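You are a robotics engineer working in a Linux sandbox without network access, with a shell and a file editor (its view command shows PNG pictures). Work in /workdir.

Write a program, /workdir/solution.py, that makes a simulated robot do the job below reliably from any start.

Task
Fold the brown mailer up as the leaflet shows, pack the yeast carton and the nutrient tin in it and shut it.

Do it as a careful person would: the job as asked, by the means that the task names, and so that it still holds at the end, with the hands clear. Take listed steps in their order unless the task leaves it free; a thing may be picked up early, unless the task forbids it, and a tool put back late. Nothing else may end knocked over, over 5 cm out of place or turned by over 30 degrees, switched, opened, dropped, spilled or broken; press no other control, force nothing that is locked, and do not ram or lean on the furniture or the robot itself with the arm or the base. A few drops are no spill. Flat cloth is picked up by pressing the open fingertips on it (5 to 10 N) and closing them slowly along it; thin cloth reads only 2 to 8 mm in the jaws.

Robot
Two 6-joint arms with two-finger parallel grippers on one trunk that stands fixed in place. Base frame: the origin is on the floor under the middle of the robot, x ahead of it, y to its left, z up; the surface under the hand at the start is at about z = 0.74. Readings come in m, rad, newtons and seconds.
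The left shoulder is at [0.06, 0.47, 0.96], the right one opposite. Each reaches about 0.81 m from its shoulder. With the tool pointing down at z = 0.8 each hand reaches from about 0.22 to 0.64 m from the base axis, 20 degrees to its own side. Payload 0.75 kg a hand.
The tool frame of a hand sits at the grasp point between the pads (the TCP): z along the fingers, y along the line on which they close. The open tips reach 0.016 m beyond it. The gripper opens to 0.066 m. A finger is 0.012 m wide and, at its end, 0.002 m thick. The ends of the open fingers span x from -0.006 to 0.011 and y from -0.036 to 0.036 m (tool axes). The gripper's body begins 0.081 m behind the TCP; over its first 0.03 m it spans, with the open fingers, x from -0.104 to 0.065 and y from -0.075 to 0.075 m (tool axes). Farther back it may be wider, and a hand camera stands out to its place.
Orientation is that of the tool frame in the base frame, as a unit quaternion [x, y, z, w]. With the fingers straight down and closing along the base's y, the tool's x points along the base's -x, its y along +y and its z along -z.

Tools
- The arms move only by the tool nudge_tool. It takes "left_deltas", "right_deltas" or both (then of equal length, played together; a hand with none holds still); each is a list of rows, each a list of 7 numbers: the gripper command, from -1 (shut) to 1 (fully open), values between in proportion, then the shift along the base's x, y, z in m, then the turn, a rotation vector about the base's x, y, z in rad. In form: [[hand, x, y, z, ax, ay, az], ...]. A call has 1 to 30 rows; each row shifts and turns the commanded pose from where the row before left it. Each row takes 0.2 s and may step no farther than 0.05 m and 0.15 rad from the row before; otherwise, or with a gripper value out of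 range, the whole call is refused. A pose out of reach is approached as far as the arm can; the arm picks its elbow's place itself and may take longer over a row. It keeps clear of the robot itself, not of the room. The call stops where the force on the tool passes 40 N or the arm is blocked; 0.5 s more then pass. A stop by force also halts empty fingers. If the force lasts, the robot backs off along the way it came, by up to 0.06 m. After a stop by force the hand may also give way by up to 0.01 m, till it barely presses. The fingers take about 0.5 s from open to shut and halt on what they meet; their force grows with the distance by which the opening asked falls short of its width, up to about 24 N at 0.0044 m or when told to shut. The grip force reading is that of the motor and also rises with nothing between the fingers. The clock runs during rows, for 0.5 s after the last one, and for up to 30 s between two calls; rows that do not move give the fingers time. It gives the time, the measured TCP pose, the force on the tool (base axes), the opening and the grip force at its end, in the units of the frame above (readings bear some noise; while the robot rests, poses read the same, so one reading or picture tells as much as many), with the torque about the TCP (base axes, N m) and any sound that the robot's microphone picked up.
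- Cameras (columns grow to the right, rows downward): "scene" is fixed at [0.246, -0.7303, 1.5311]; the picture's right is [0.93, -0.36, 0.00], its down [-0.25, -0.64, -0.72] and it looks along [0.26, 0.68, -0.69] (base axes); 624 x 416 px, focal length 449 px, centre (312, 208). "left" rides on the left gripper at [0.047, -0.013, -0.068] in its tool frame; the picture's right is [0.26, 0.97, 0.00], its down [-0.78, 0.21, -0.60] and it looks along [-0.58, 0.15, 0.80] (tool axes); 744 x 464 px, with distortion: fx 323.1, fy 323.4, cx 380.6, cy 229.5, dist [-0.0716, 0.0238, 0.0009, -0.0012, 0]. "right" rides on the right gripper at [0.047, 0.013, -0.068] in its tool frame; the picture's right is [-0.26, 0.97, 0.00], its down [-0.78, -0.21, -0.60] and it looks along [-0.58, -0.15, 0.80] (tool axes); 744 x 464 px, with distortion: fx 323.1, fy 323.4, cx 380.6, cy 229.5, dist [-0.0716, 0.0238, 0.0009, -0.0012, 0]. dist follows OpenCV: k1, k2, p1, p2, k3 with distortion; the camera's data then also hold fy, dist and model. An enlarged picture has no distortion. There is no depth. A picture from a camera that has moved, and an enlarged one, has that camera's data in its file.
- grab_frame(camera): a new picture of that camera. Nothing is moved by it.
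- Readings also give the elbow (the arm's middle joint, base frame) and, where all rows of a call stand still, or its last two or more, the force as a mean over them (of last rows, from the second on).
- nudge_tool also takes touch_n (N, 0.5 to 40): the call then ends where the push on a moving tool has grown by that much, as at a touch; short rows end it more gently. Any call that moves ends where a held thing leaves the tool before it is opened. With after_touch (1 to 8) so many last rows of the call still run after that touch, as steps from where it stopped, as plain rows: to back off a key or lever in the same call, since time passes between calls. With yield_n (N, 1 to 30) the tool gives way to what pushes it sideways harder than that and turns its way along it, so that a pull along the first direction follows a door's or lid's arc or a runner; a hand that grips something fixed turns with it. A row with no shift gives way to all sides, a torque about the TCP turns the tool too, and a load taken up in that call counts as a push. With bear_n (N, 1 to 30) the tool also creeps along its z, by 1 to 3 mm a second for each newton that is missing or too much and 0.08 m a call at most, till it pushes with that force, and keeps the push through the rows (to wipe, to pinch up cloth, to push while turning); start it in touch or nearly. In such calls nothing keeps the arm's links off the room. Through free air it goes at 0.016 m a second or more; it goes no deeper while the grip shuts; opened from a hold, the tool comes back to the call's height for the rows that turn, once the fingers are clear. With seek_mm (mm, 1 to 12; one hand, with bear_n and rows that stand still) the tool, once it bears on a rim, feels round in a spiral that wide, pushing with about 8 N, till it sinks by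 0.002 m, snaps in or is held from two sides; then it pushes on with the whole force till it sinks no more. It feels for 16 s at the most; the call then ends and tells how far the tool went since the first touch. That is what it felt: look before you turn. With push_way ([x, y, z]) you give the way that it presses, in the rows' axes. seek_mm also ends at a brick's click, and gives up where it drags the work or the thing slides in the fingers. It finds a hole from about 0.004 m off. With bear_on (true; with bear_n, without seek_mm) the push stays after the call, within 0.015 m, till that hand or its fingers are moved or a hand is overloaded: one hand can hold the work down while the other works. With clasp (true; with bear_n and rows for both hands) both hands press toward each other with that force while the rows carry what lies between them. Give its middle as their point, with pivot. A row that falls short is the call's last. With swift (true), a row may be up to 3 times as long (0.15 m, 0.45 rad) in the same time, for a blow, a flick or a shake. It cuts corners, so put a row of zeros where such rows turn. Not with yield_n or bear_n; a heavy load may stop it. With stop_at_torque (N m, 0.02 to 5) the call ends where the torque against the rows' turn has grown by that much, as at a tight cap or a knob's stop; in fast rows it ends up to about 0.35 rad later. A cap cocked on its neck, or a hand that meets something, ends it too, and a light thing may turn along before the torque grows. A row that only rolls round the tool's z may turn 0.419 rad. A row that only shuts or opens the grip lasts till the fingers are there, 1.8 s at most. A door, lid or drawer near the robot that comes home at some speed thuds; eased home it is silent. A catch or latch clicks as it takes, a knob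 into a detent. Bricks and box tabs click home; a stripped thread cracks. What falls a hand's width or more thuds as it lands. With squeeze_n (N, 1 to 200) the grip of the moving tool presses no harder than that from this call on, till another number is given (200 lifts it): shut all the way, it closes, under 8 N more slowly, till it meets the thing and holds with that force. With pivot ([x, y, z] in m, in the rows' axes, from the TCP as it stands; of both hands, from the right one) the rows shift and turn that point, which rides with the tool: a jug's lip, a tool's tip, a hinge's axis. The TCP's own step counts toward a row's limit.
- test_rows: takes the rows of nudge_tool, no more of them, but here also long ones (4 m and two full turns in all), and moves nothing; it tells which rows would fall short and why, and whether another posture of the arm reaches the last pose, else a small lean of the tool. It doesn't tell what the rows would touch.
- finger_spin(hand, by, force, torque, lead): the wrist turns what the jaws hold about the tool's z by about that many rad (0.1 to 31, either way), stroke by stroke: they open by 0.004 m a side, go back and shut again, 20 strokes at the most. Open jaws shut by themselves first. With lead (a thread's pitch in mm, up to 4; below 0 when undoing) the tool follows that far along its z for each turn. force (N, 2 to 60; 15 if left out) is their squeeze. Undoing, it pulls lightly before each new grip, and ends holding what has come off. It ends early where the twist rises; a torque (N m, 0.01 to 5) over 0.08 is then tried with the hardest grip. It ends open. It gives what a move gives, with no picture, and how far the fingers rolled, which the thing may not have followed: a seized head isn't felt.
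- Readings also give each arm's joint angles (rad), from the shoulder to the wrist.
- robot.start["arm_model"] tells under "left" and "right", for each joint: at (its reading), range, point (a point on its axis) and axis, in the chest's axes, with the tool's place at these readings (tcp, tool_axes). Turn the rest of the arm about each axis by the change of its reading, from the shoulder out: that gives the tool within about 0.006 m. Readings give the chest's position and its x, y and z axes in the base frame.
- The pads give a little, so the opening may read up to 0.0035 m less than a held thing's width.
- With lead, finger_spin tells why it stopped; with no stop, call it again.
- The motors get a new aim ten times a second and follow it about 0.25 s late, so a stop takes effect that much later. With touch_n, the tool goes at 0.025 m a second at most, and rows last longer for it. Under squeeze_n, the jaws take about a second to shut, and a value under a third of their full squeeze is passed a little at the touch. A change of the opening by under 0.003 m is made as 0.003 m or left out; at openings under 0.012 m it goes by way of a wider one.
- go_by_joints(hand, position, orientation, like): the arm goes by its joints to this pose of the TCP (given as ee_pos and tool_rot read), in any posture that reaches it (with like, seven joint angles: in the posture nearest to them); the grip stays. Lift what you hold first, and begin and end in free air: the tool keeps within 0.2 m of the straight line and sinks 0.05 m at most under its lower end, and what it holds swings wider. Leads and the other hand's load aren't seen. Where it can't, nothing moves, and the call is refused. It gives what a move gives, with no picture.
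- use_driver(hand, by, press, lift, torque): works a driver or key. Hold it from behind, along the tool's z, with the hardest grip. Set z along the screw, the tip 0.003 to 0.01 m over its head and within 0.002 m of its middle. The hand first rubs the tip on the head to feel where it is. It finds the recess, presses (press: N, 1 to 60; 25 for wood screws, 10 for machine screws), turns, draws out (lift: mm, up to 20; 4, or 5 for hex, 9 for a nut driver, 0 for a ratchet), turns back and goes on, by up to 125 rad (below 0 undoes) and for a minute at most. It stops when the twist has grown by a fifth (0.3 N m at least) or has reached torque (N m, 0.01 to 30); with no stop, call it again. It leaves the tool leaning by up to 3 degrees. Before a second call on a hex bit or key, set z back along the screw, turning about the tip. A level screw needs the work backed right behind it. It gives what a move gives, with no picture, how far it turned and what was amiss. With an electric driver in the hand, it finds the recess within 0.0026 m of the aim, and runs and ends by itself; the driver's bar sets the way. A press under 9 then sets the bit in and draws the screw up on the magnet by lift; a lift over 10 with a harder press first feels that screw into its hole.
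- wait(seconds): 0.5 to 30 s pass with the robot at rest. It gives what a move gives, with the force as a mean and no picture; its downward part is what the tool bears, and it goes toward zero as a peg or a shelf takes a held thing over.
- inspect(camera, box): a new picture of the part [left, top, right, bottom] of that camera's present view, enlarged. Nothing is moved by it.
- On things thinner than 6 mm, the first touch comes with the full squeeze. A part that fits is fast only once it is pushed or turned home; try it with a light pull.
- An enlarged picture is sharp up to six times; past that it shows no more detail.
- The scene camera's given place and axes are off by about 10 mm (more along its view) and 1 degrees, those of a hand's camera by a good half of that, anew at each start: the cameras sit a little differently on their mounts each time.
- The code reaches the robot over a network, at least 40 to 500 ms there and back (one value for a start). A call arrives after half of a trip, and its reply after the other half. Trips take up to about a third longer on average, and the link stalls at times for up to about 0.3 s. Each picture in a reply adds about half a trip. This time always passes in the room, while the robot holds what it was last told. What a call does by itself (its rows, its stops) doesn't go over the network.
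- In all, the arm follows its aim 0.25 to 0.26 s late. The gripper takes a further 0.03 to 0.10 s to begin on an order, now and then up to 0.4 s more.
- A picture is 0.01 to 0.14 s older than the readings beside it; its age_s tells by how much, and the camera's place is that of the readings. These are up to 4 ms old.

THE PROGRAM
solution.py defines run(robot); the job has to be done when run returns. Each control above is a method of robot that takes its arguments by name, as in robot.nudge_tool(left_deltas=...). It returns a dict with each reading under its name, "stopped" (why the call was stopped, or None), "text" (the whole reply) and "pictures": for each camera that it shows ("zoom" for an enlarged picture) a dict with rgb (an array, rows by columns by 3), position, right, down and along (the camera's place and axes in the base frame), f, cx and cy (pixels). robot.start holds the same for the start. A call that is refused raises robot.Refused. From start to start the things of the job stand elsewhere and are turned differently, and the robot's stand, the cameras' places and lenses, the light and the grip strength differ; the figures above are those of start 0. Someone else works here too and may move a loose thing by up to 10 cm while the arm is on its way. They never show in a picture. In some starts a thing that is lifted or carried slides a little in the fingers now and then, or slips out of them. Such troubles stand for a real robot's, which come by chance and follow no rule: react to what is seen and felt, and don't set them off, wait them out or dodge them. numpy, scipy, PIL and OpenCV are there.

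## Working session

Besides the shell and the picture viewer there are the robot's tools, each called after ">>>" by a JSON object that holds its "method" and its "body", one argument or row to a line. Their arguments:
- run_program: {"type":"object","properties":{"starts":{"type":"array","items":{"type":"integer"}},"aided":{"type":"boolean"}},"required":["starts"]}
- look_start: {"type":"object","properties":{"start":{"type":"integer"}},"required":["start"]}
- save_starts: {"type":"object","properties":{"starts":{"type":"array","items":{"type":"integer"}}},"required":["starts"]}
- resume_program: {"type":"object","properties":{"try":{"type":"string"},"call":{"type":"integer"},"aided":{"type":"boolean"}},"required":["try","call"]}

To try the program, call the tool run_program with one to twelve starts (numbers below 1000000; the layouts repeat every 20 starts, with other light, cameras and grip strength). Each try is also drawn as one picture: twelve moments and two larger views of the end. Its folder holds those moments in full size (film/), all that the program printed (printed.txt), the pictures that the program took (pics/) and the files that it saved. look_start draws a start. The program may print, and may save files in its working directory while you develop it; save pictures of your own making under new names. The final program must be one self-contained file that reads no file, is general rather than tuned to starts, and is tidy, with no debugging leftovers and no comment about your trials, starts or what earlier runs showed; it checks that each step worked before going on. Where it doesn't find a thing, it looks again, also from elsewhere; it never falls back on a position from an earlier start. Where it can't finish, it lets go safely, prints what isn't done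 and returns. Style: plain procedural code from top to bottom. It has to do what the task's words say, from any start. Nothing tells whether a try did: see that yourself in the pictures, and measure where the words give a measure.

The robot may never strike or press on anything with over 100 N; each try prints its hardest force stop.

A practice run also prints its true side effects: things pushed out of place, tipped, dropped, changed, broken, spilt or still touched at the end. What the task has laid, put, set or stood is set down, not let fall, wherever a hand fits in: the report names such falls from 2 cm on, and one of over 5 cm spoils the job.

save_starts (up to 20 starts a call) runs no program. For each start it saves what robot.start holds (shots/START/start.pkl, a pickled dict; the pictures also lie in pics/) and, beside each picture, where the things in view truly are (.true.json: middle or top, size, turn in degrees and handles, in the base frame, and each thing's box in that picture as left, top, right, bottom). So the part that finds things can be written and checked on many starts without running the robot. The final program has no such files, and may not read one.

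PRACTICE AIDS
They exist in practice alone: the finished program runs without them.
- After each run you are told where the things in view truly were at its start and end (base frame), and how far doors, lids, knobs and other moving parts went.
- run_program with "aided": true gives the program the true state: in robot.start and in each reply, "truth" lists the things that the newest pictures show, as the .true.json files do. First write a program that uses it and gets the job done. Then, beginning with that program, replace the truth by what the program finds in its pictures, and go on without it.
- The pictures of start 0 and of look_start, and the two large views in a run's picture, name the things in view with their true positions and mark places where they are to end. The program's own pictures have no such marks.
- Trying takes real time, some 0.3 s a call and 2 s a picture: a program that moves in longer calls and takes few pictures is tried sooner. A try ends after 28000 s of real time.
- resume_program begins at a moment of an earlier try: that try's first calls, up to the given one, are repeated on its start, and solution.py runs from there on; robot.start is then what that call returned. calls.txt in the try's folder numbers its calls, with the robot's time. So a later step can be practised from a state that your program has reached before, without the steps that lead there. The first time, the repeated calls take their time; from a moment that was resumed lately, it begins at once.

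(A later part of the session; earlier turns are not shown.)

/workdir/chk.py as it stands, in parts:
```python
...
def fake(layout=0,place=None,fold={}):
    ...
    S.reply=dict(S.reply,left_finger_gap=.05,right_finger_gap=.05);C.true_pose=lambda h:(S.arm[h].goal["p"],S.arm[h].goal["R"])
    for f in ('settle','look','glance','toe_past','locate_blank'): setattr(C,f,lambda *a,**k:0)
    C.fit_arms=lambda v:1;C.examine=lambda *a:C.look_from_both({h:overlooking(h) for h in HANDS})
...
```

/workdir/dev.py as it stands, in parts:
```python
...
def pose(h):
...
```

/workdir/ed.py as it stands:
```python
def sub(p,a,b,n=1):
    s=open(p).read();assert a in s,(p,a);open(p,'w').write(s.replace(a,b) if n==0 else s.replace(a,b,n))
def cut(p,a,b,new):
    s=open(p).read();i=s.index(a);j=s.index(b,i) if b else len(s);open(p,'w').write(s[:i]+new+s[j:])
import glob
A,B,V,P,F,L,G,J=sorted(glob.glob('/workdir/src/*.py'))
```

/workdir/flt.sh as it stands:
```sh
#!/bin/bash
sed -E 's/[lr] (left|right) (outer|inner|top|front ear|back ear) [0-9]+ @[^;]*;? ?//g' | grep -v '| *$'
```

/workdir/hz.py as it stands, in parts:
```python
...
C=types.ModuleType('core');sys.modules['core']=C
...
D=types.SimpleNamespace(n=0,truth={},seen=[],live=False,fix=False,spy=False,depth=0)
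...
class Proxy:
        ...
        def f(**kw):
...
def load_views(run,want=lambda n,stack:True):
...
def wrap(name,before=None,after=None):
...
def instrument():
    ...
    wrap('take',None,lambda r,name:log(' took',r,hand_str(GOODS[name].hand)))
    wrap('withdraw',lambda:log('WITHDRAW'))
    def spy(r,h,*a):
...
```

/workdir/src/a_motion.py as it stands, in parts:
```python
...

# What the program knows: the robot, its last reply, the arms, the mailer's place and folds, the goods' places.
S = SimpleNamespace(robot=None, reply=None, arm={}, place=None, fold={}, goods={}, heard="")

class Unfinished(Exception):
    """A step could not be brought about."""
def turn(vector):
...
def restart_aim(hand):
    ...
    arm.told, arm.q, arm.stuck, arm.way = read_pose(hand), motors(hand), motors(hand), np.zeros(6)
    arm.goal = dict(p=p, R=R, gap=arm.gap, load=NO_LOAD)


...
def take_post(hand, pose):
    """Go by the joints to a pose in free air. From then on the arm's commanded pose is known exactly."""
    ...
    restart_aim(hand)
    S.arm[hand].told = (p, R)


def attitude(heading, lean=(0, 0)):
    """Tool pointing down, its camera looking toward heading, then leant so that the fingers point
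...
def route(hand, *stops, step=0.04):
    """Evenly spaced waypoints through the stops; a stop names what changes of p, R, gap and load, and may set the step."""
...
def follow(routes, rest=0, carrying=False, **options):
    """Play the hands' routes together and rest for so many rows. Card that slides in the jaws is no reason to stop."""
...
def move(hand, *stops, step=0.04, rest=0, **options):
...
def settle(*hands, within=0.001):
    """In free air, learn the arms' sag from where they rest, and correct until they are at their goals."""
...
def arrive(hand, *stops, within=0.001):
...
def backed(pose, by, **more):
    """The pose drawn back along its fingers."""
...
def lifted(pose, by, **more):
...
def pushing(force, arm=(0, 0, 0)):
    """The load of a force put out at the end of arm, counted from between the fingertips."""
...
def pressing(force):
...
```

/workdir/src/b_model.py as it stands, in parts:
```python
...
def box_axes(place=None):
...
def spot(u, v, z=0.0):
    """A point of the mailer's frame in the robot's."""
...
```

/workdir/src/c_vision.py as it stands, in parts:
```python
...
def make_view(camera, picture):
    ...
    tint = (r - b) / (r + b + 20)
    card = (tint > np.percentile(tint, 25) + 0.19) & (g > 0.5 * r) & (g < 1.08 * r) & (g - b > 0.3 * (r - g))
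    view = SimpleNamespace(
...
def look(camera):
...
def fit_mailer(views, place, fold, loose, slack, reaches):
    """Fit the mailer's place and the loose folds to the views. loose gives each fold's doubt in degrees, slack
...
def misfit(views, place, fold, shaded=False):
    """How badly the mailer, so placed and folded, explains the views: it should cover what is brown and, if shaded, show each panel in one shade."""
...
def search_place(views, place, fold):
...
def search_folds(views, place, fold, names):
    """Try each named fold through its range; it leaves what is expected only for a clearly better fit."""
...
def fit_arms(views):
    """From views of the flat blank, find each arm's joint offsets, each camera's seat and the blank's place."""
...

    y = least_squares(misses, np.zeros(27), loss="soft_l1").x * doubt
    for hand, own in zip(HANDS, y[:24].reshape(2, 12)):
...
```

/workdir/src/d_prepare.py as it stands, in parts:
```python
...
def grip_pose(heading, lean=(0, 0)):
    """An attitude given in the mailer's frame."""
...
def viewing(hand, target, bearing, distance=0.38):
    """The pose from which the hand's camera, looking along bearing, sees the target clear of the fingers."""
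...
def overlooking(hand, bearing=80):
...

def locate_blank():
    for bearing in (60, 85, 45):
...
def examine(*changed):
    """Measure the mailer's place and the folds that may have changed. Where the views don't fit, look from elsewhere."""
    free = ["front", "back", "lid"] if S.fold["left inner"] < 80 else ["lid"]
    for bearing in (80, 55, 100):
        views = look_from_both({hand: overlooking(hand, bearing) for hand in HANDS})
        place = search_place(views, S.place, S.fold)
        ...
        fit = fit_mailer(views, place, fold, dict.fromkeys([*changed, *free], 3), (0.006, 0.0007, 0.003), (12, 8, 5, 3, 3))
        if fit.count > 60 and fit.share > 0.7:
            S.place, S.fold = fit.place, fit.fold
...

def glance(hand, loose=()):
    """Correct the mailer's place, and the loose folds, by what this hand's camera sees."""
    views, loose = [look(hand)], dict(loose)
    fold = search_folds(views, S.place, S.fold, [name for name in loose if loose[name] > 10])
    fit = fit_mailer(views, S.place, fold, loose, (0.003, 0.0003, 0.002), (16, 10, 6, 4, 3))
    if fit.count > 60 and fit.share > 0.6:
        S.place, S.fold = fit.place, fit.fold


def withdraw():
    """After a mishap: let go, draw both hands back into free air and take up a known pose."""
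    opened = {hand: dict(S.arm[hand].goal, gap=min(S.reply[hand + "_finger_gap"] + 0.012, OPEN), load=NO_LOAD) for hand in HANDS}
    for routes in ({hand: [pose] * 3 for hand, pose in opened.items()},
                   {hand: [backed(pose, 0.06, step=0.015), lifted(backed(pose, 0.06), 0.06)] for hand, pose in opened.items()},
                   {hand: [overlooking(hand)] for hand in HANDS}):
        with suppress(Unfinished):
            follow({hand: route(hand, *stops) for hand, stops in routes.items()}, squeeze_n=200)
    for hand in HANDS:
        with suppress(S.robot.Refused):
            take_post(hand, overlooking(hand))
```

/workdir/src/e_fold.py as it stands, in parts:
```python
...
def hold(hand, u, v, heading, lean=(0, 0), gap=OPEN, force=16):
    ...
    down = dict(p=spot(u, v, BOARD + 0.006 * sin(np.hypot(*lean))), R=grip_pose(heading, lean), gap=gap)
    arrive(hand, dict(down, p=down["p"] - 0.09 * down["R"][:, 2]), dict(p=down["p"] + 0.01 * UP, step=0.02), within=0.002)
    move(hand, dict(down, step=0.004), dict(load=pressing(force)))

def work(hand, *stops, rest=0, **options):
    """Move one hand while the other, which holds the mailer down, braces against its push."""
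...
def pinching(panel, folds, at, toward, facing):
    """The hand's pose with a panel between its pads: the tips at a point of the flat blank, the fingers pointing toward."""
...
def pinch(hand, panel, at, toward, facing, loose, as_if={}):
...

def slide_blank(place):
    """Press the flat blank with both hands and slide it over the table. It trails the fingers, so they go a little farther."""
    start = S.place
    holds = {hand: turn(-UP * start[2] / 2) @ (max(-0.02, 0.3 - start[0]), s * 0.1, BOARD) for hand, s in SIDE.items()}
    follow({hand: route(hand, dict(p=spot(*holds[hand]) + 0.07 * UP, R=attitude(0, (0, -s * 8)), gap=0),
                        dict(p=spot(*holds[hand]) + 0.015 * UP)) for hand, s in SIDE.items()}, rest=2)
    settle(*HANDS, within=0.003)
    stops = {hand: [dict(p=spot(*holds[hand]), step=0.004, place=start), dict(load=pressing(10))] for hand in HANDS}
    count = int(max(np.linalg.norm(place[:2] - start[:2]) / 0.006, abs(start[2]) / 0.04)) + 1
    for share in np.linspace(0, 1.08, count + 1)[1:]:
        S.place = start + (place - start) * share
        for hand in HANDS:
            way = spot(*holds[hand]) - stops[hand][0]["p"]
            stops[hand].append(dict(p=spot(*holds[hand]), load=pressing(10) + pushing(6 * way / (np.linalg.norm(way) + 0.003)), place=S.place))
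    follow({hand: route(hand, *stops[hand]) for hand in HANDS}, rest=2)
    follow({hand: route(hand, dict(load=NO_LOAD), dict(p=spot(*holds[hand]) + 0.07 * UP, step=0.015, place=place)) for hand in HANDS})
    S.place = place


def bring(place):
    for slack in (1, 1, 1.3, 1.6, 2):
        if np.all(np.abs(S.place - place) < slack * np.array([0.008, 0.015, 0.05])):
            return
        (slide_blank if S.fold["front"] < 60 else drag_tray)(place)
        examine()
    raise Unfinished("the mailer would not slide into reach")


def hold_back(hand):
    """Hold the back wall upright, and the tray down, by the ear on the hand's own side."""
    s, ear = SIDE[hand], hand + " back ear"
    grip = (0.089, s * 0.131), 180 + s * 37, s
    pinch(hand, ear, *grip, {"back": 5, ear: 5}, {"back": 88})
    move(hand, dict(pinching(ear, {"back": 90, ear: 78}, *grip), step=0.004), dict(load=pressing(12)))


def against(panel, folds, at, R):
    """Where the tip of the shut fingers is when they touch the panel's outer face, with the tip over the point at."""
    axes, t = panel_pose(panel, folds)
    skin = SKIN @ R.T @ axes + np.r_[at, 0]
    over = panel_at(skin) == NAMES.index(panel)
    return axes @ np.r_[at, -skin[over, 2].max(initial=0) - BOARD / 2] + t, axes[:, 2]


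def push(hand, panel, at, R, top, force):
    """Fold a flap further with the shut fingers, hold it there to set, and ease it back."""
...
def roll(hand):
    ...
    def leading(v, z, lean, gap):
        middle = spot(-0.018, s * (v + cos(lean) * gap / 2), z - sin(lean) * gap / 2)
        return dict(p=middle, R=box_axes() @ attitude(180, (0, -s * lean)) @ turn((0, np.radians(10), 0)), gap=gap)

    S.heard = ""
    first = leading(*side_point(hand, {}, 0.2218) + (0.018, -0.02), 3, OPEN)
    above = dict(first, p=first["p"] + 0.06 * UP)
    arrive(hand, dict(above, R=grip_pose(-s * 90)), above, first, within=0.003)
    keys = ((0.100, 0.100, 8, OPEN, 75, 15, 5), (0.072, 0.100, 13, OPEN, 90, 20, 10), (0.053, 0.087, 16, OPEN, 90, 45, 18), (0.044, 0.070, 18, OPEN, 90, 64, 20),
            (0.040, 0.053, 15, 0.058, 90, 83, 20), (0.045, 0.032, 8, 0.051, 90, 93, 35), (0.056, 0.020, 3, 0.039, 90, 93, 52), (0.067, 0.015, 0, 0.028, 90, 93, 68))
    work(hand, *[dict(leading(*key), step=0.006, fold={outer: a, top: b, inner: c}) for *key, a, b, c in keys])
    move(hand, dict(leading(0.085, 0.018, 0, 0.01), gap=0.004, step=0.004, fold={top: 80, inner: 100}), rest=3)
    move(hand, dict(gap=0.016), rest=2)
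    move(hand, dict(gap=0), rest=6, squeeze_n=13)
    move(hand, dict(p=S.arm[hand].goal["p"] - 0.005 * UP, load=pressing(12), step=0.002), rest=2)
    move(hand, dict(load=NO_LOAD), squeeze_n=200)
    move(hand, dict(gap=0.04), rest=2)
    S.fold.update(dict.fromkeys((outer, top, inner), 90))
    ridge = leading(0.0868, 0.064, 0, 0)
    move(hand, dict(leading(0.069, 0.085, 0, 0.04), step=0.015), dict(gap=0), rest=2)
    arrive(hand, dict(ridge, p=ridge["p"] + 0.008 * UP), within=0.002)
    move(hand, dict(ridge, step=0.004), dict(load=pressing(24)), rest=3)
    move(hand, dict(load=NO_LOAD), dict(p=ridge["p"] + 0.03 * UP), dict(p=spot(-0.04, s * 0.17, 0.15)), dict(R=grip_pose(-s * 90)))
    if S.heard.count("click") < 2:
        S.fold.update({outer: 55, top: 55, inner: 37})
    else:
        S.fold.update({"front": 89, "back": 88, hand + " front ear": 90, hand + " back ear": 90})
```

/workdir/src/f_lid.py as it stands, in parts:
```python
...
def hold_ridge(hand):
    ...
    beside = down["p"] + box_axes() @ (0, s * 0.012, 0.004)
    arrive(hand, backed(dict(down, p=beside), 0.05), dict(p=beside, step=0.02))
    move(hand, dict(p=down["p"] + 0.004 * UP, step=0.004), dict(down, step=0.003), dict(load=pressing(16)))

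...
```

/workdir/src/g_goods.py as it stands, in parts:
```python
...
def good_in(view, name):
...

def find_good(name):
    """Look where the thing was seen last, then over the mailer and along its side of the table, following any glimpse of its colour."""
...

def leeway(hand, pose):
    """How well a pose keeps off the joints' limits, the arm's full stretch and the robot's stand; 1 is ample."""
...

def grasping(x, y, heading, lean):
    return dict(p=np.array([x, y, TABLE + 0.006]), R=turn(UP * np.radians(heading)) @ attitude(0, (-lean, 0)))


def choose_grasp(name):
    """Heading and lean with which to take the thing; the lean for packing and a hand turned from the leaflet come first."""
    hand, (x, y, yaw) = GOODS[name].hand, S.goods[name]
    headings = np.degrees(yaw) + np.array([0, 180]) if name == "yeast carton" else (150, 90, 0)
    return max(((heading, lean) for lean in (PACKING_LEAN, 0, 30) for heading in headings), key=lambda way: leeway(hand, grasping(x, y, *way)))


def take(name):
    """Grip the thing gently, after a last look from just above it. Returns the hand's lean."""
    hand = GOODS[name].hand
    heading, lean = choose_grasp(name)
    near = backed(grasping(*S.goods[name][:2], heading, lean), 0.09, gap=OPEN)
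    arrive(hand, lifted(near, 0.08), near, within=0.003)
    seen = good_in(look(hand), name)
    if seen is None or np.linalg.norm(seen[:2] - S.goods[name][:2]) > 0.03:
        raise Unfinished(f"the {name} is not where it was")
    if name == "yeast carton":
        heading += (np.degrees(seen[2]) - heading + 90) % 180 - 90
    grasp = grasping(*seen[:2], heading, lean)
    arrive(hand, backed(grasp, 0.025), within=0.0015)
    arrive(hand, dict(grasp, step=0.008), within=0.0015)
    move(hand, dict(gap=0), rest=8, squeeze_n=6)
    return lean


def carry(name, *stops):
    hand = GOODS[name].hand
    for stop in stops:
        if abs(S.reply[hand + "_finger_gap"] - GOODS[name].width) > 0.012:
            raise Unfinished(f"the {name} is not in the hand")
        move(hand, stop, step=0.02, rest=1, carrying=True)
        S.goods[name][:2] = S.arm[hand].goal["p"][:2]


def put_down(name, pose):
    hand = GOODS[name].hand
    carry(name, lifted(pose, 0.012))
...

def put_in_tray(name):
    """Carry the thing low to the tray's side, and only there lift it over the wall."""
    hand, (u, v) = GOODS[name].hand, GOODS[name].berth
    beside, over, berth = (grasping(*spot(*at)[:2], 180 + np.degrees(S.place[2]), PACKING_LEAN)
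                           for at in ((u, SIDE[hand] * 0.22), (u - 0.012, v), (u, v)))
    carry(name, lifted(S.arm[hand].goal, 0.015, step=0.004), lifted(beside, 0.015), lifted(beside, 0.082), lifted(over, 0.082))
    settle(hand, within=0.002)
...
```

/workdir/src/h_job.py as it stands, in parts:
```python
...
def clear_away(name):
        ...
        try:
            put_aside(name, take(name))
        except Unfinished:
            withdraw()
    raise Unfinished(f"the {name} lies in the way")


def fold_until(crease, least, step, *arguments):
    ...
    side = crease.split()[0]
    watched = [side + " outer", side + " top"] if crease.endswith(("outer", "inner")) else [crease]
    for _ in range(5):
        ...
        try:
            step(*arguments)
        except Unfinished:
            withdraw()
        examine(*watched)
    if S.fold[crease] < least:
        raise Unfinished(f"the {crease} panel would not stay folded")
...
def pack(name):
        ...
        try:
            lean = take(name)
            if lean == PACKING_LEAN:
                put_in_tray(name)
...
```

```bash
cd /workdir && cp -r src src_bak3 && cat > /tmp/e.py <<'E'
from ed import *
# neutral tint per camera
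sub(A,'goods={}, heard="")','goods={}, heard="", neutral={})')
sub(A,"# What the program knows: the robot, its last reply, the arms, the mailer's place and folds, the goods' places.","# What the program knows: the robot, its last reply, the arms, the mailer's place and folds, the goods' places,\n# the sounds heard and each camera's tint of grey.")
sub(V,'(tint > np.percentile(tint, 25) + 0.19)','(tint > S.neutral.setdefault(camera, np.percentile(tint, 25)) + 0.19)')
# resync after stops
sub(A,'''    arm.goal = dict(p=p, R=R, gap=arm.gap, load=NO_LOAD)
''','''    arm.goal, arm.adrift = dict(p=p, R=R, gap=arm.gap, load=NO_LOAD), True
''')
sub(A,'''    S.arm[hand].told = (p, R)
''','''    S.arm[hand].told, S.arm[hand].adrift = (p, R), False
''')
sub(P,'''def locate_blank():''','''def man_posts():
    """Bring each arm whose commanded pose has become uncertain to its post above the mailer."""
    for hand in HANDS:
        if S.arm[hand].adrift:
            with suppress(Unfinished):
                move(hand, overlooking(hand))
            with suppress(S.robot.Refused):
                take_post(hand, overlooking(hand))


def locate_blank():''')
sub(P,'''    for bearing in (80, 55, 100):
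        views = look''','''    man_posts()
    for bearing in (80, 55, 100):
        views = look''')
sub(P,'fit.count > 60 and fit.share > 0.7:','fit.count > 60 and fit.share > 0.56:')
cut(P,'def glance(',None,'''def glance(hand, loose=()):
    """Correct the mailer's place, and the loose folds, by what this hand's camera sees."""
    views, loose = [look(hand)], dict(loose)
    fold = search_folds(views, S.place, S.fold, [name for name in loose if loose[name] > 10])
    here, elsewhere = (misfit(views, place, fold) / len(views[0].rays) for place in (S.place, search_place(views, S.place, fold)))
    if here > 1.5 * elsewhere + 0.035:
        raise Unfinished("the mailer has been moved")
    fit = fit_mailer(views, S.place, fold, loose, (0.003, 0.0003, 0.002), (16, 10, 6, 4, 3))
    if fit.count > 60 and fit.share > 0.6:
        S.place, S.fold = fit.place, fit.fold


def withdraw():
    """After a mishap: let go, draw both hands back into free air and take up a known pose."""
    opened = {hand: dict(S.arm[hand].goal, gap=min(S.reply[hand + "_finger_gap"] + 0.012, OPEN), load=NO_LOAD) for hand in HANDS}
    for routes in ({hand: [pose] * 3 for hand, pose in opened.items()},
                   {hand: [backed(pose, 0.06, step=0.015), lifted(backed(pose, 0.06), 0.06)] for hand, pose in opened.items()},
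                   {hand: [overlooking(hand)] for hand in HANDS}):
        with suppress(Unfinished):
            follow({hand: route(hand, *stops) for hand, stops in routes.items()}, squeeze_n=200)
    man_posts()


def attempt(step, *arguments):
    try:
        step(*arguments)
    except Unfinished:
        withdraw()
''')
sub(F,'''    arrive(hand, dict(down, p=down["p"] - 0.09 * down["R"][:, 2]), dict(p=down["p"] + 0.01 * UP, step=0.02), within=0.002)
''','''    move(hand, backed(down, 0.09), rest=2)
    check_unmoved(hand)
    arrive(hand, lifted(down, 0.01, step=0.02), within=0.002)
''')
cut(P,'def glance(','def withdraw','''def check_unmoved(hand, unsure=()):
    """Make sure by this hand's camera that nobody has moved the mailer. Returns the view and the folds that fit it."""
    views = [look(hand)]
    fold = search_folds(views, S.place, S.fold, unsure)
    here, elsewhere = (misfit(views, place, fold) / len(views[0].rays) for place in (S.place, search_place(views, S.place, fold)))
    if here > 1.5 * elsewhere + 0.035:
        raise Unfinished("the mailer has been moved")
    return views, fold


def glance(hand, loose={}):
    """Correct the mailer's place, and the loose folds, by what this hand's camera sees."""
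    views, fold = check_unmoved(hand, [name for name in loose if loose[name] > 10])
    fit = fit_mailer(views, S.place, fold, loose, (0.003, 0.0003, 0.002), (16, 10, 6, 4, 3))
    if fit.count > 60 and fit.share > 0.6:
        S.place, S.fold = fit.place, fit.fold


''')
cut(F,'def slide_blank(','def hold_back','''def slide_blank(place):
    """Press the flat blank with both hands, well away from its creases, and slide it toward the place.
    It trails the fingers, so they go a little farther."""
    start = S.place
    place = start + (place - start) / max(1, np.linalg.norm(place[:2] - start[:2]) / 0.1)
    holds = {hand: min([(u, s * v, BOARD) for u, v in ((-0.02, 0.122), (0.03, 0.122), (0.092, 0.06))], key=lambda at: max(0.285 - spot(*at)[0], 0))
             for hand, s in SIDE.items()}
    follow({hand: route(hand, dict(p=spot(*holds[hand]) + 0.07 * UP, R=attitude(0, (0, -s * 8)), gap=0)) for hand, s in SIDE.items()}, rest=2)
    check_unmoved("left")
    follow({hand: route(hand, dict(p=spot(*holds[hand]) + 0.015 * UP)) for hand in HANDS}, rest=2)
    settle(*HANDS, within=0.003)
    stops = {hand: [dict(p=spot(*holds[hand]), step=0.004, place=start), dict(load=pressing(10))] for hand in HANDS}
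    count = int(max(np.linalg.norm(place[:2] - start[:2]) / 0.006, abs(place[2] - start[2]) / 0.04)) + 1
    for share in np.linspace(0, 1.08, count + 1)[1:]:
        S.place = start + (place - start) * share
        for hand in HANDS:
            way = spot(*holds[hand]) - stops[hand][0]["p"]
            stops[hand].append(dict(p=spot(*holds[hand]), load=pressing(10) + pushing(6 * way / (np.linalg.norm(way) + 0.003)), place=S.place))
    follow({hand: route(hand, *stops[hand]) for hand in HANDS}, rest=2)
    follow({hand: route(hand, dict(load=NO_LOAD), dict(p=spot(*holds[hand]) + 0.07 * UP, step=0.015, place=place)) for hand in HANDS})
    S.place = place


def bring(place):
    for slack in (1, 1, 1, 1.3, 1.3, 1.6, 2, 2):
        if np.all(np.abs(S.place - place) < slack * np.array([0.008, 0.015, 0.05])):
            return
        attempt(slide_blank if S.fold["front"] < 60 else drag_tray, place)
        examine()
    raise Unfinished("the mailer would not slide into reach")


''')
sub(F,'''    pinch(hand, ear, *grip, {"back": 5, ear: 5}, {"back": 88})
    move(hand, dict(pinching(ear, {"back": 90, ear: 78}, *grip), step=0.004), dict(load=pressing(12)))
''','''    pinch(hand, ear, *grip, {"back": 2, ear: 5})
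    move(hand, *[dict(pinching(ear, {"back": wall, ear: angle}, *grip), step=0.004)
                 for wall, angle in np.linspace((S.fold["back"], S.fold[ear]), (92, 78), 6)], dict(load=pressing(12)))
''')
sub(L,'''    arrive(hand, backed(dict(down, p=beside), 0.05), dict(p=beside, step=0.02))
''','''    move(hand, backed(dict(down, p=beside), 0.07), rest=2)
    check_unmoved(hand)
    arrive(hand, dict(p=beside, step=0.02))
''')
sub(J,'''        try:
            step(*arguments)
        except Unfinished:
            withdraw()
''','''        attempt(step, *arguments)
''')
sub('chk.py',"('settle','look','glance',","('settle','look','glance','check_unmoved','man_posts',")
E
PYTHONPATH=. python3 /tmp/e.py && cat > /tmp/c.py <<'E'
from chk import *
for B in (66,74):
    fake(7,MID_PLACE,{'front':86,'back':B,'left front ear':85,'left back ear':85,'right front ear':85,'right back ear':85,'left outer':35,'left top':10,'left inner':10})
    C.lock_side('left')
E
PYTHONPATH=. python3 /tmp/c.py; (time python3 chk.py prep) 2>&1 | grep -v '^[0-9]* \[' | cut -c1-250
```

```text
slide_blank | r joint 127 @j1 [ 92 -60   3]
slide_blank | r joint 216 @j1 [ -20 -122    3]
slide_blank | r joint 69 @j1 [ 92 -60   3]

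real	1m28.274s
user	1m27.015s
sys	0m0.138sTraceback (most recent call last):
  File "/tmp/c.py", line 1, in <module>
    from chk import *
  File "/workdir/chk.py", line 2, in <module>
    from hz import *
  File "/workdir/hz.py", line 4, in <module>
    import glob, pickle, copy, types, sys, numpy as np, cv2, time, traceback
ModuleNotFoundError: No module named 'cv2'
```

```bash
cd /workdir && sed -i 's/(0.03, 0.122), (0.092, 0.06))\], key=lambda at: max(0.285/(0.03, 0.122), (0.088, 0.115))], key=lambda at: max(0.28/' src/e_fold.py && python3 - < /tmp/c.py; python3 chk.py prep 2>&1 | grep -v '^[0-9]* \[' | cut -c1-250
```

```text
lock_side left | r keepout 10 @[   5 -102   47]; r right back ear 0 @92 78; r right front ear 0 @[ 20 -99  28]; l left inner 0 @75 15 5; l left outer 0 @80 100; l left front ear 0 @80 100; l left top 0 @80 100; r front 10 @[ 20 -99  28]
lock_side left | r keepout 10 @[   5 -102   47]; r right back ear 0 @92 78; r right front ear 0 @[ 20 -99  28]; l left inner 0 @75 15 5; l left outer 0 @80 100; l left front ear 0 @80 100; l left top 0 @80 100; r front 10 @[ 20 -99  28]
slide_blank | r joint 216 @j1 [ -20 -122    3]
```

```bash
cd /workdir && cat > /tmp/c.py <<'E'
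from chk import *
import inspect
src=open('/workdir/src/e_fold.py').read();f=src[src.index('def hold_back'):src.index('def against')]
for lean,ear in ((37,70),(30,74),(25,76),(25,72),(20,74)):
  exec(f.replace('s * 37','s * %d'%lean).replace('(92, 78)','(92, %d)'%ear),C.__dict__);print(lean,ear)
  for B in (68,):
    fake(7,MID_PLACE,{'front':86,'back':B,'left front ear':85,'left back ear':85,'right front ear':85,'right back ear':85,'left outer':35,'left top':10,'left inner':10})
    C.lock_side('left')
E
python3 - < /tmp/c.py | sed -E 's/l left [^;]*; ?//g'
```

```text
37 70
lock_side left | r keepout 15 @[   7 -109   47]; r right back ear 0 @92 70; r right front ear 0 @[  22 -104   28]; l left top 0 @80 100
30 74
lock_side left | r keepout 23 @[   8 -105   49]; r right back ear 0 @92 74; r right front ear 2 @92 74; r right wing 11 @92 74; l left top 0 @80 100
25 76
lock_side left | r right back ear 0 @92 76; r right wing 3 @92 76; r right front ear 1 @92 76; l left top 0 @80 100
25 72
lock_side left | r right back ear 0 @92 72; r right wing 1 @92 72; r right front ear 4 @[  22 -103   28]; l left top 0 @80 100
20 74
lock_side left | r joint 234 @j1 [ 34 -94  42]; r right wing 0 @92 74; r lid 3 @73 83; r right back ear 0 @92 74; r right front ear 4 @[  21 -101   28]; l left top 0 @80 100
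```

```bash
cd /workdir && cat > /tmp/e.py <<'E'
from ed import *
cut(F,'def hold_back(','def against','''def hold_back(hand):
    """Hold the back wall upright, and the tray down, by the ear on the hand's own side."""
    s, ear = SIDE[hand], hand + " back ear"
    grip, aim = ((0.094, s * 0.131), 180 + s * 31, s), 90
    pinch(hand, ear, *grip, {"back": 2, ear: 5})
    move(hand, *[dict(pinching(ear, {"back": wall, ear: angle}, *grip), step=0.004)
                 for wall, angle in np.linspace((S.fold["back"], S.fold[ear]), (aim, 74), 6)])
    S.fold.update({"back": 88, ear: 74})
    for _ in range(3):
        move(hand, dict(pinching(ear, {"back": aim}, *grip), step=0.004, load=pressing(12)), rest=2)
        glance(OTHER[hand], {"back": 12})
        if S.fold["back"] > 86:
            return
        aim = min(aim + 90 - S.fold["back"], 98)


''')
cut(F,'    S.heard = ""\n',None,'''    keys = ((0.100, 0.100, 8, OPEN, 75, 15, 5), (0.072, 0.100, 13, OPEN, 90, 20, 10), (0.053, 0.087, 16, OPEN, 90, 45, 18), (0.044, 0.070, 18, OPEN, 90, 64, 20),
            (0.040, 0.053, 15, 0.058, 90, 83, 20), (0.045, 0.032, 8, 0.051, 90, 93, 35), (0.056, 0.020, 3, 0.039, 90, 93, 52), (0.067, 0.015, 0, 0.028, 90, 93, 68))
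    first = leading(*side_point(hand, {}, 0.2218) + (0.018, -0.02), 3, OPEN)
    if S.fold[outer] + S.fold[top] + S.fold[inner] > 100:  # the inner wall already hangs inward: straddle the ridge instead
        first = leading(0.104, 0.096, 36, OPEN)
        keys = ((0.100, 0.084, 36, OPEN, 50, 35, 68), (0.075, 0.088, 36, OPEN, 65, 35, 68), (0.050, 0.084, 32, OPEN, 85, 35, 68)) + keys[3:]
    S.heard = ""
    arrive(hand, lifted(first, 0.06, R=grip_pose(-s * 90)), lifted(first, 0.06), first, within=0.003)
    S.fold.update({outer: 49, top: 40, inner: 62})
    work(hand, *[dict(leading(*key), step=0.006, fold={outer: a, top: b, inner: c}) for *key, a, b, c in keys])
    move(hand, dict(leading(0.085, 0.018, 0, 0.01), gap=0.004, step=0.004, fold={top: 80, inner: 100}), rest=3)
    move(hand, dict(gap=0.016), rest=2)
    move(hand, dict(gap=0), rest=6, squeeze_n=13)
    move(hand, dict(p=S.arm[hand].goal["p"] - 0.005 * UP, load=pressing(12), step=0.002), rest=2)
    move(hand, dict(load=NO_LOAD), squeeze_n=200)
    move(hand, dict(gap=0.04), rest=2)
    ridge = leading(0.0868, 0.064, 0, 0)
    move(hand, dict(leading(0.069, 0.085, 0, 0.04), step=0.015), dict(gap=0), rest=2)
    if "click" in S.heard:
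        S.fold.update({outer: 90, top: 90, inner: 90, "front": 89, "back": 88, hand + " front ear": 90, hand + " back ear": 90})
        arrive(hand, lifted(ridge, 0.008), within=0.002)
        move(hand, dict(ridge, step=0.004), dict(load=pressing(20)), rest=3)
    move(hand, dict(load=NO_LOAD), lifted(ridge, 0.05), dict(p=spot(-0.04, s * 0.17, 0.15)), dict(R=grip_pose(-s * 90)))
''')
cut(G,'def find_good(','def leeway','''def grasping(x, y, heading, lean):
    return dict(p=np.array([x, y, TABLE + 0.006]), R=turn(UP * np.radians(heading)) @ attitude(0, (-lean, 0)))


def packing(u, v):
    return grasping(*spot(u, v)[:2], 180 + np.degrees(S.place[2]), PACKING_LEAN)


def look_at(hand, x, y, distance):
    """A view of a place on the table; into the folded tray it is taken from straight above."""
    u, v, _ = (np.array([x, y, TABLE]) - spot(0, 0)) @ box_axes()
    if S.fold["left inner"] > 80 and abs(u) < 0.07 and abs(v) < 0.09:
        above = backed(packing(0, np.clip(v, -0.035, 0.035)), 0.13, gap=OPEN)
        move(hand, backed(packing(-0.02, SIDE[hand] * 0.12), 0.18, gap=OPEN), above, rest=4)
        view = look(hand)
        move(hand, backed(packing(-0.02, SIDE[hand] * 0.12), 0.18), overlooking(hand))
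        return view
    bearing = np.interp(x, (0.36, 0.46), (80, 30))
    move(hand, viewing(hand, np.array([np.clip(x, 0.3, 0.5), y, TABLE]), -SIDE[hand] * bearing, distance), rest=4)
    return look(hand)


def find_good(name):
    """Look where the thing was seen last, then over the mailer and along its side of the table, following any glimpse of its colour."""
    hand = GOODS[name].hand
    s = SIDE[hand]
    likely = [S.goods[name][:2]] if name in S.goods else [patch.at for patch in patches_in(look("scene"), name)[:1]]
    for x, y in likely + [(0.4, 0.32 * s), S.place[:2], (0.28, 0.42 * s), (0.5, 0.2 * s), (0.33, 0.08 + 0.2 * s)]:
        for distance in (0.34, 0.38):
            view = look_at(hand, x, y, distance)
            seen, patches = good_in(view, name), patches_in(view, name)
            if seen is not None:
                S.goods[name] = seen
                return
            if not patches:
                break
            x, y = patches[0].at
    raise Unfinished(f"the {name} was not found")


''')
s=open(G).read();i=s.rindex('def grasping(');j=s.index('def choose_grasp');open(G,'w').write(s[:i]+s[j:])
sub(G,'''    beside, over, berth = (grasping(*spot(*at)[:2], 180 + np.degrees(S.place[2]), PACKING_LEAN)
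                           for at in ((u, SIDE[hand] * 0.22), (u - 0.012, v), (u, v)))
''','''    beside, over, berth = packing(u, SIDE[hand] * 0.22), packing(u - 0.012, v), packing(u, v)
''')
sub(G,'''def put_in_tray(name):
    """Carry the thing low to the tray's side, and only there lift it over the wall."""
    hand, (u, v) = GOODS[name].hand, GOODS[name].berth
''','''def move_aside(name):
    put_aside(name, take(name))


def put_in_tray(name):
    """Carry the thing low to the tray's side, and only there lift it over the wall.
    What can't be taken with the lean for packing is first set down where it can."""
    hand, (u, v), lean = GOODS[name].hand, GOODS[name].berth, take(name)
    if lean != PACKING_LEAN:
        return put_aside(name, lean)
''')
sub(J,'''        try:
            put_aside(name, take(name))
        except Unfinished:
            withdraw()
''','''        attempt(move_aside, name)
''')
cut(J,'''        try:
            lean = take''','''        examine()
    raise Unfinished(f"the {name} does''','''        attempt(put_in_tray, name)
''')
sub(J,'''    watched = [side + " outer", side + " top"] if''','''    watched = [side + " outer", side + " top"] if''')
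E
python3 - < /tmp/e.py; sed -n '/^def fold_until/,/^def break_back/p' src/h_job.py; cat > /tmp/c.py <<'E'
from chk import *
for h in HANDS:
    fake(7,MID_PLACE,{'front':86,'back':80,'left front ear':85,'left back ear':85,'right front ear':85,'right back ear':85,'left outer':90,'left top':90,'left inner':90,h+' outer':49,h+' top':32,h+' inner':71})
    C.lock_side(h)
E
python3 - < /tmp/c.py;  python3 chk.py | ./flt.sh | cut -c1-300
```

```text
def fold_until(crease, least, step, *arguments):
    """Repeat a step until the crease is seen to rest at that fold or more."""
    side = crease.split()[0]
    watched = [side + " outer", side + " top"] if crease.endswith(("outer", "inner")) else [crease]
    for _ in range(5):
        if S.fold[crease] >= least:
            return
        attempt(step, *arguments)
        examine(*watched)
    if S.fold[crease] < least:
        raise Unfinished(f"the {crease} panel would not stay folded")


def break_back():
lock_side left | r right back ear 0 @90; r right front ear 4 @[  22 -101   34]; l joint -944 @j5 50 35 68; l left outer 0 @80 100; l left front ear 0 @80 100; l left top 0 @80 100; l left inner 1 @80 100
lock_side right | hands 28 @l [-62  40  37]; l left inner 8 @[-64  40  37]; l left top 8 @[-64  40  37]; l front 0 @90; r joint -120 @j5 50 35 68; r right outer 0 @80 100; r right front ear 0 @90 93 68; r right top 0 @80 100; r right inner 1 @80 100; r front 10 @[-18 -90  13]
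clear_away yeast carton | l AIR left inner 1 @[ 73 246   6]
break_back | l joint 106 @j1 0; l left wing 8 @16
break_back | l joint 134 @j1 8; l left wing 0 @32; l lid 6 @56; l tuck 9 @52
raise_front | l keepout 24 @18; l front 4 @89
raise_back | l left wing 0 @65; l lid 11 @39; l tuck 11 @90
drag_tray | l keepout 23 @90; l front 0 @90
fold_ear left back | hands 24 @l 150; l left wing 2 @54
drag_tray | l keepout 21 @90; l front 0 @90; 
fold_ear right back | r leaf7 26 @0[  40  -40 -218][  87 -136   18]; r joint 225 @j1 150; 
drag_tray | l keepout 21 @[-62  30  40]; l front 0 @90
fold_ear right front | r front 3 @150
fold_ear left front | l front 3 @150
lift_side left | r front 0 @[-62 -40  37]; 
lock_side left | l front 10 @[-18  90  13]; 
lift_side right | r joint 170 @j4 4 48 14; l front 0 @[-62  40  37]; 
lock_side right | hands 28 @l [-62  40  37]; l front 0 @90; r front 10 @[-18 -90  13]; 
pack yeast carton | l joint 177 @j4 [  4 220  21]; 
pack nutrient tin | r joint 134 @j1 [  4 -31   9]; 
square_wing right | r joint 182 @j1 160 -11; r right wing 0 @86 0
square_wing left | l left wing 0 @86 0
square_tuck | l joint 144 @j2 [ 70  20 299]; hands 25 @r [-25 -90  60]; l tuck 1 @42
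lower_lid | hands 24 @r [-25 -90  60]; l AIR tuck 0 @[ 64  20 222]; l tuck 3 @0 40; l lid 7 @24 101; r right wing 9 @[-25 -90  60]; r lid 11 @[-25 -90  60]
```

```bash
cd /workdir && cat > /tmp/e.py <<'E'
from ed import *
cut(F,'        first = leading(0.104','    S.heard = ""','''        first = leading(0.102, 0.090, 24, 0.052)
        keys = ((0.099, 0.063, 24, 0.052, 49, 45, 78), (0.075, 0.070, 24, 0.052, 63, 35, 71), (0.052, 0.068, 18, 0.052, 85, 35, 71)) + keys[4:]
''')
sub(F,'''@ turn((0, np.radians(10), 0)), gap=gap)''','''@ turn((0, np.radians(min(10, 28 - lean)), 0)), gap=gap)''')
E
python3 - < /tmp/e.py; python3 - < /tmp/c.py | sed -E 's/[lr] (left|right) [^;]*; ?//g'; cat > solution.py <<'E'
import sys; sys.path.insert(0,'/workdir')
from hz import *
@guarded
def run(robot):
    D.spy=True
    C.run(start(robot))
E
sed -i "s/    wrap('withdraw',lambda:log('WITHDRAW'))/&\n    wrap('man_posts',lambda:any(a.adrift for a in S.arm.values()) and log('posts'))/" hz.py; sed -i 's/^    y = least_squares(misses, np.zeros(27), loss="soft_l1").x \* doubt/    fit = least_squares(misses, np.zeros(27), loss="soft_l1")\n    if np.percentile(np.abs(fit.fun), 90) > 2.5:\n        return False\n    y = fit.x * doubt/' src/c_vision.py; cat > t12.py <<'E'
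from hz import *
wrap('least_squares',None,lambda r,*a:print(np.percentile(np.abs(r.fun),[50,90,100]).round(2).tolist()))
for run in sys.argv[1:]:
    vs=[v for n,v,T,st in load_views(run,lambda n,st:n<30 and 'calibrate_arms' in st and 'locate_blank' not in st)]
    print(run,len(vs),C.fit_arms(vs))
E
python3 t12.py 56.22 56.23 56.24 56.26 56.31 56.36
```

```text
lock_side left | l joint -183 @j5 49 45 78; l left front ear 0 @80 100
lock_side right | hands 28 @l [-62  40  37]; l front 0 @90; r front 10 @[-18 -90  13]
[0.15, 0.44, 1.12]
56.22 12 True
[0.14, 0.46, 0.92]
56.23 12 True
[0.12, 0.34, 1.65]
56.24 12 True
[0.09, 0.36, 1.17]
56.26 12 True
[0.13, 0.38, 0.72]
56.31 12 True
[0.13, 0.46, 0.88]
56.36 12 True
```

```bash
cd /workdir && sed -i 's/np.radians(min(10, 28 - lean))/np.radians(np.interp(lean, (18, 24), (10, -3)))/' src/e_fold.py; sed -i 's/np.abs(fit.fun), 90) > 2.5/np.abs(fit.fun), 90) > 1.3/' src/c_vision.py; python3 - < /tmp/c.py | cut -c1-250
```

```text
lock_side left | r right back ear 0 @90; r right front ear 4 @[  22 -101   34]; l joint -150 @j5 49 45 78; l left wing 9 @63 35 71; l left inner 1 @80 100; l left top 0 @80 100; l left outer 0 @80 100; l left front ear 0 @80 100
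lock_side right | hands 28 @l [-62  40  37]; l left inner 8 @[-64  40  37]; l left top 8 @[-64  40  37]; l front 0 @90; r right inner 1 @80 100; r right top 0 @80 100; r right outer 0 @80 100; r right front ear 0 @90 93 68; r front 10 @[-18 -90  13]
```

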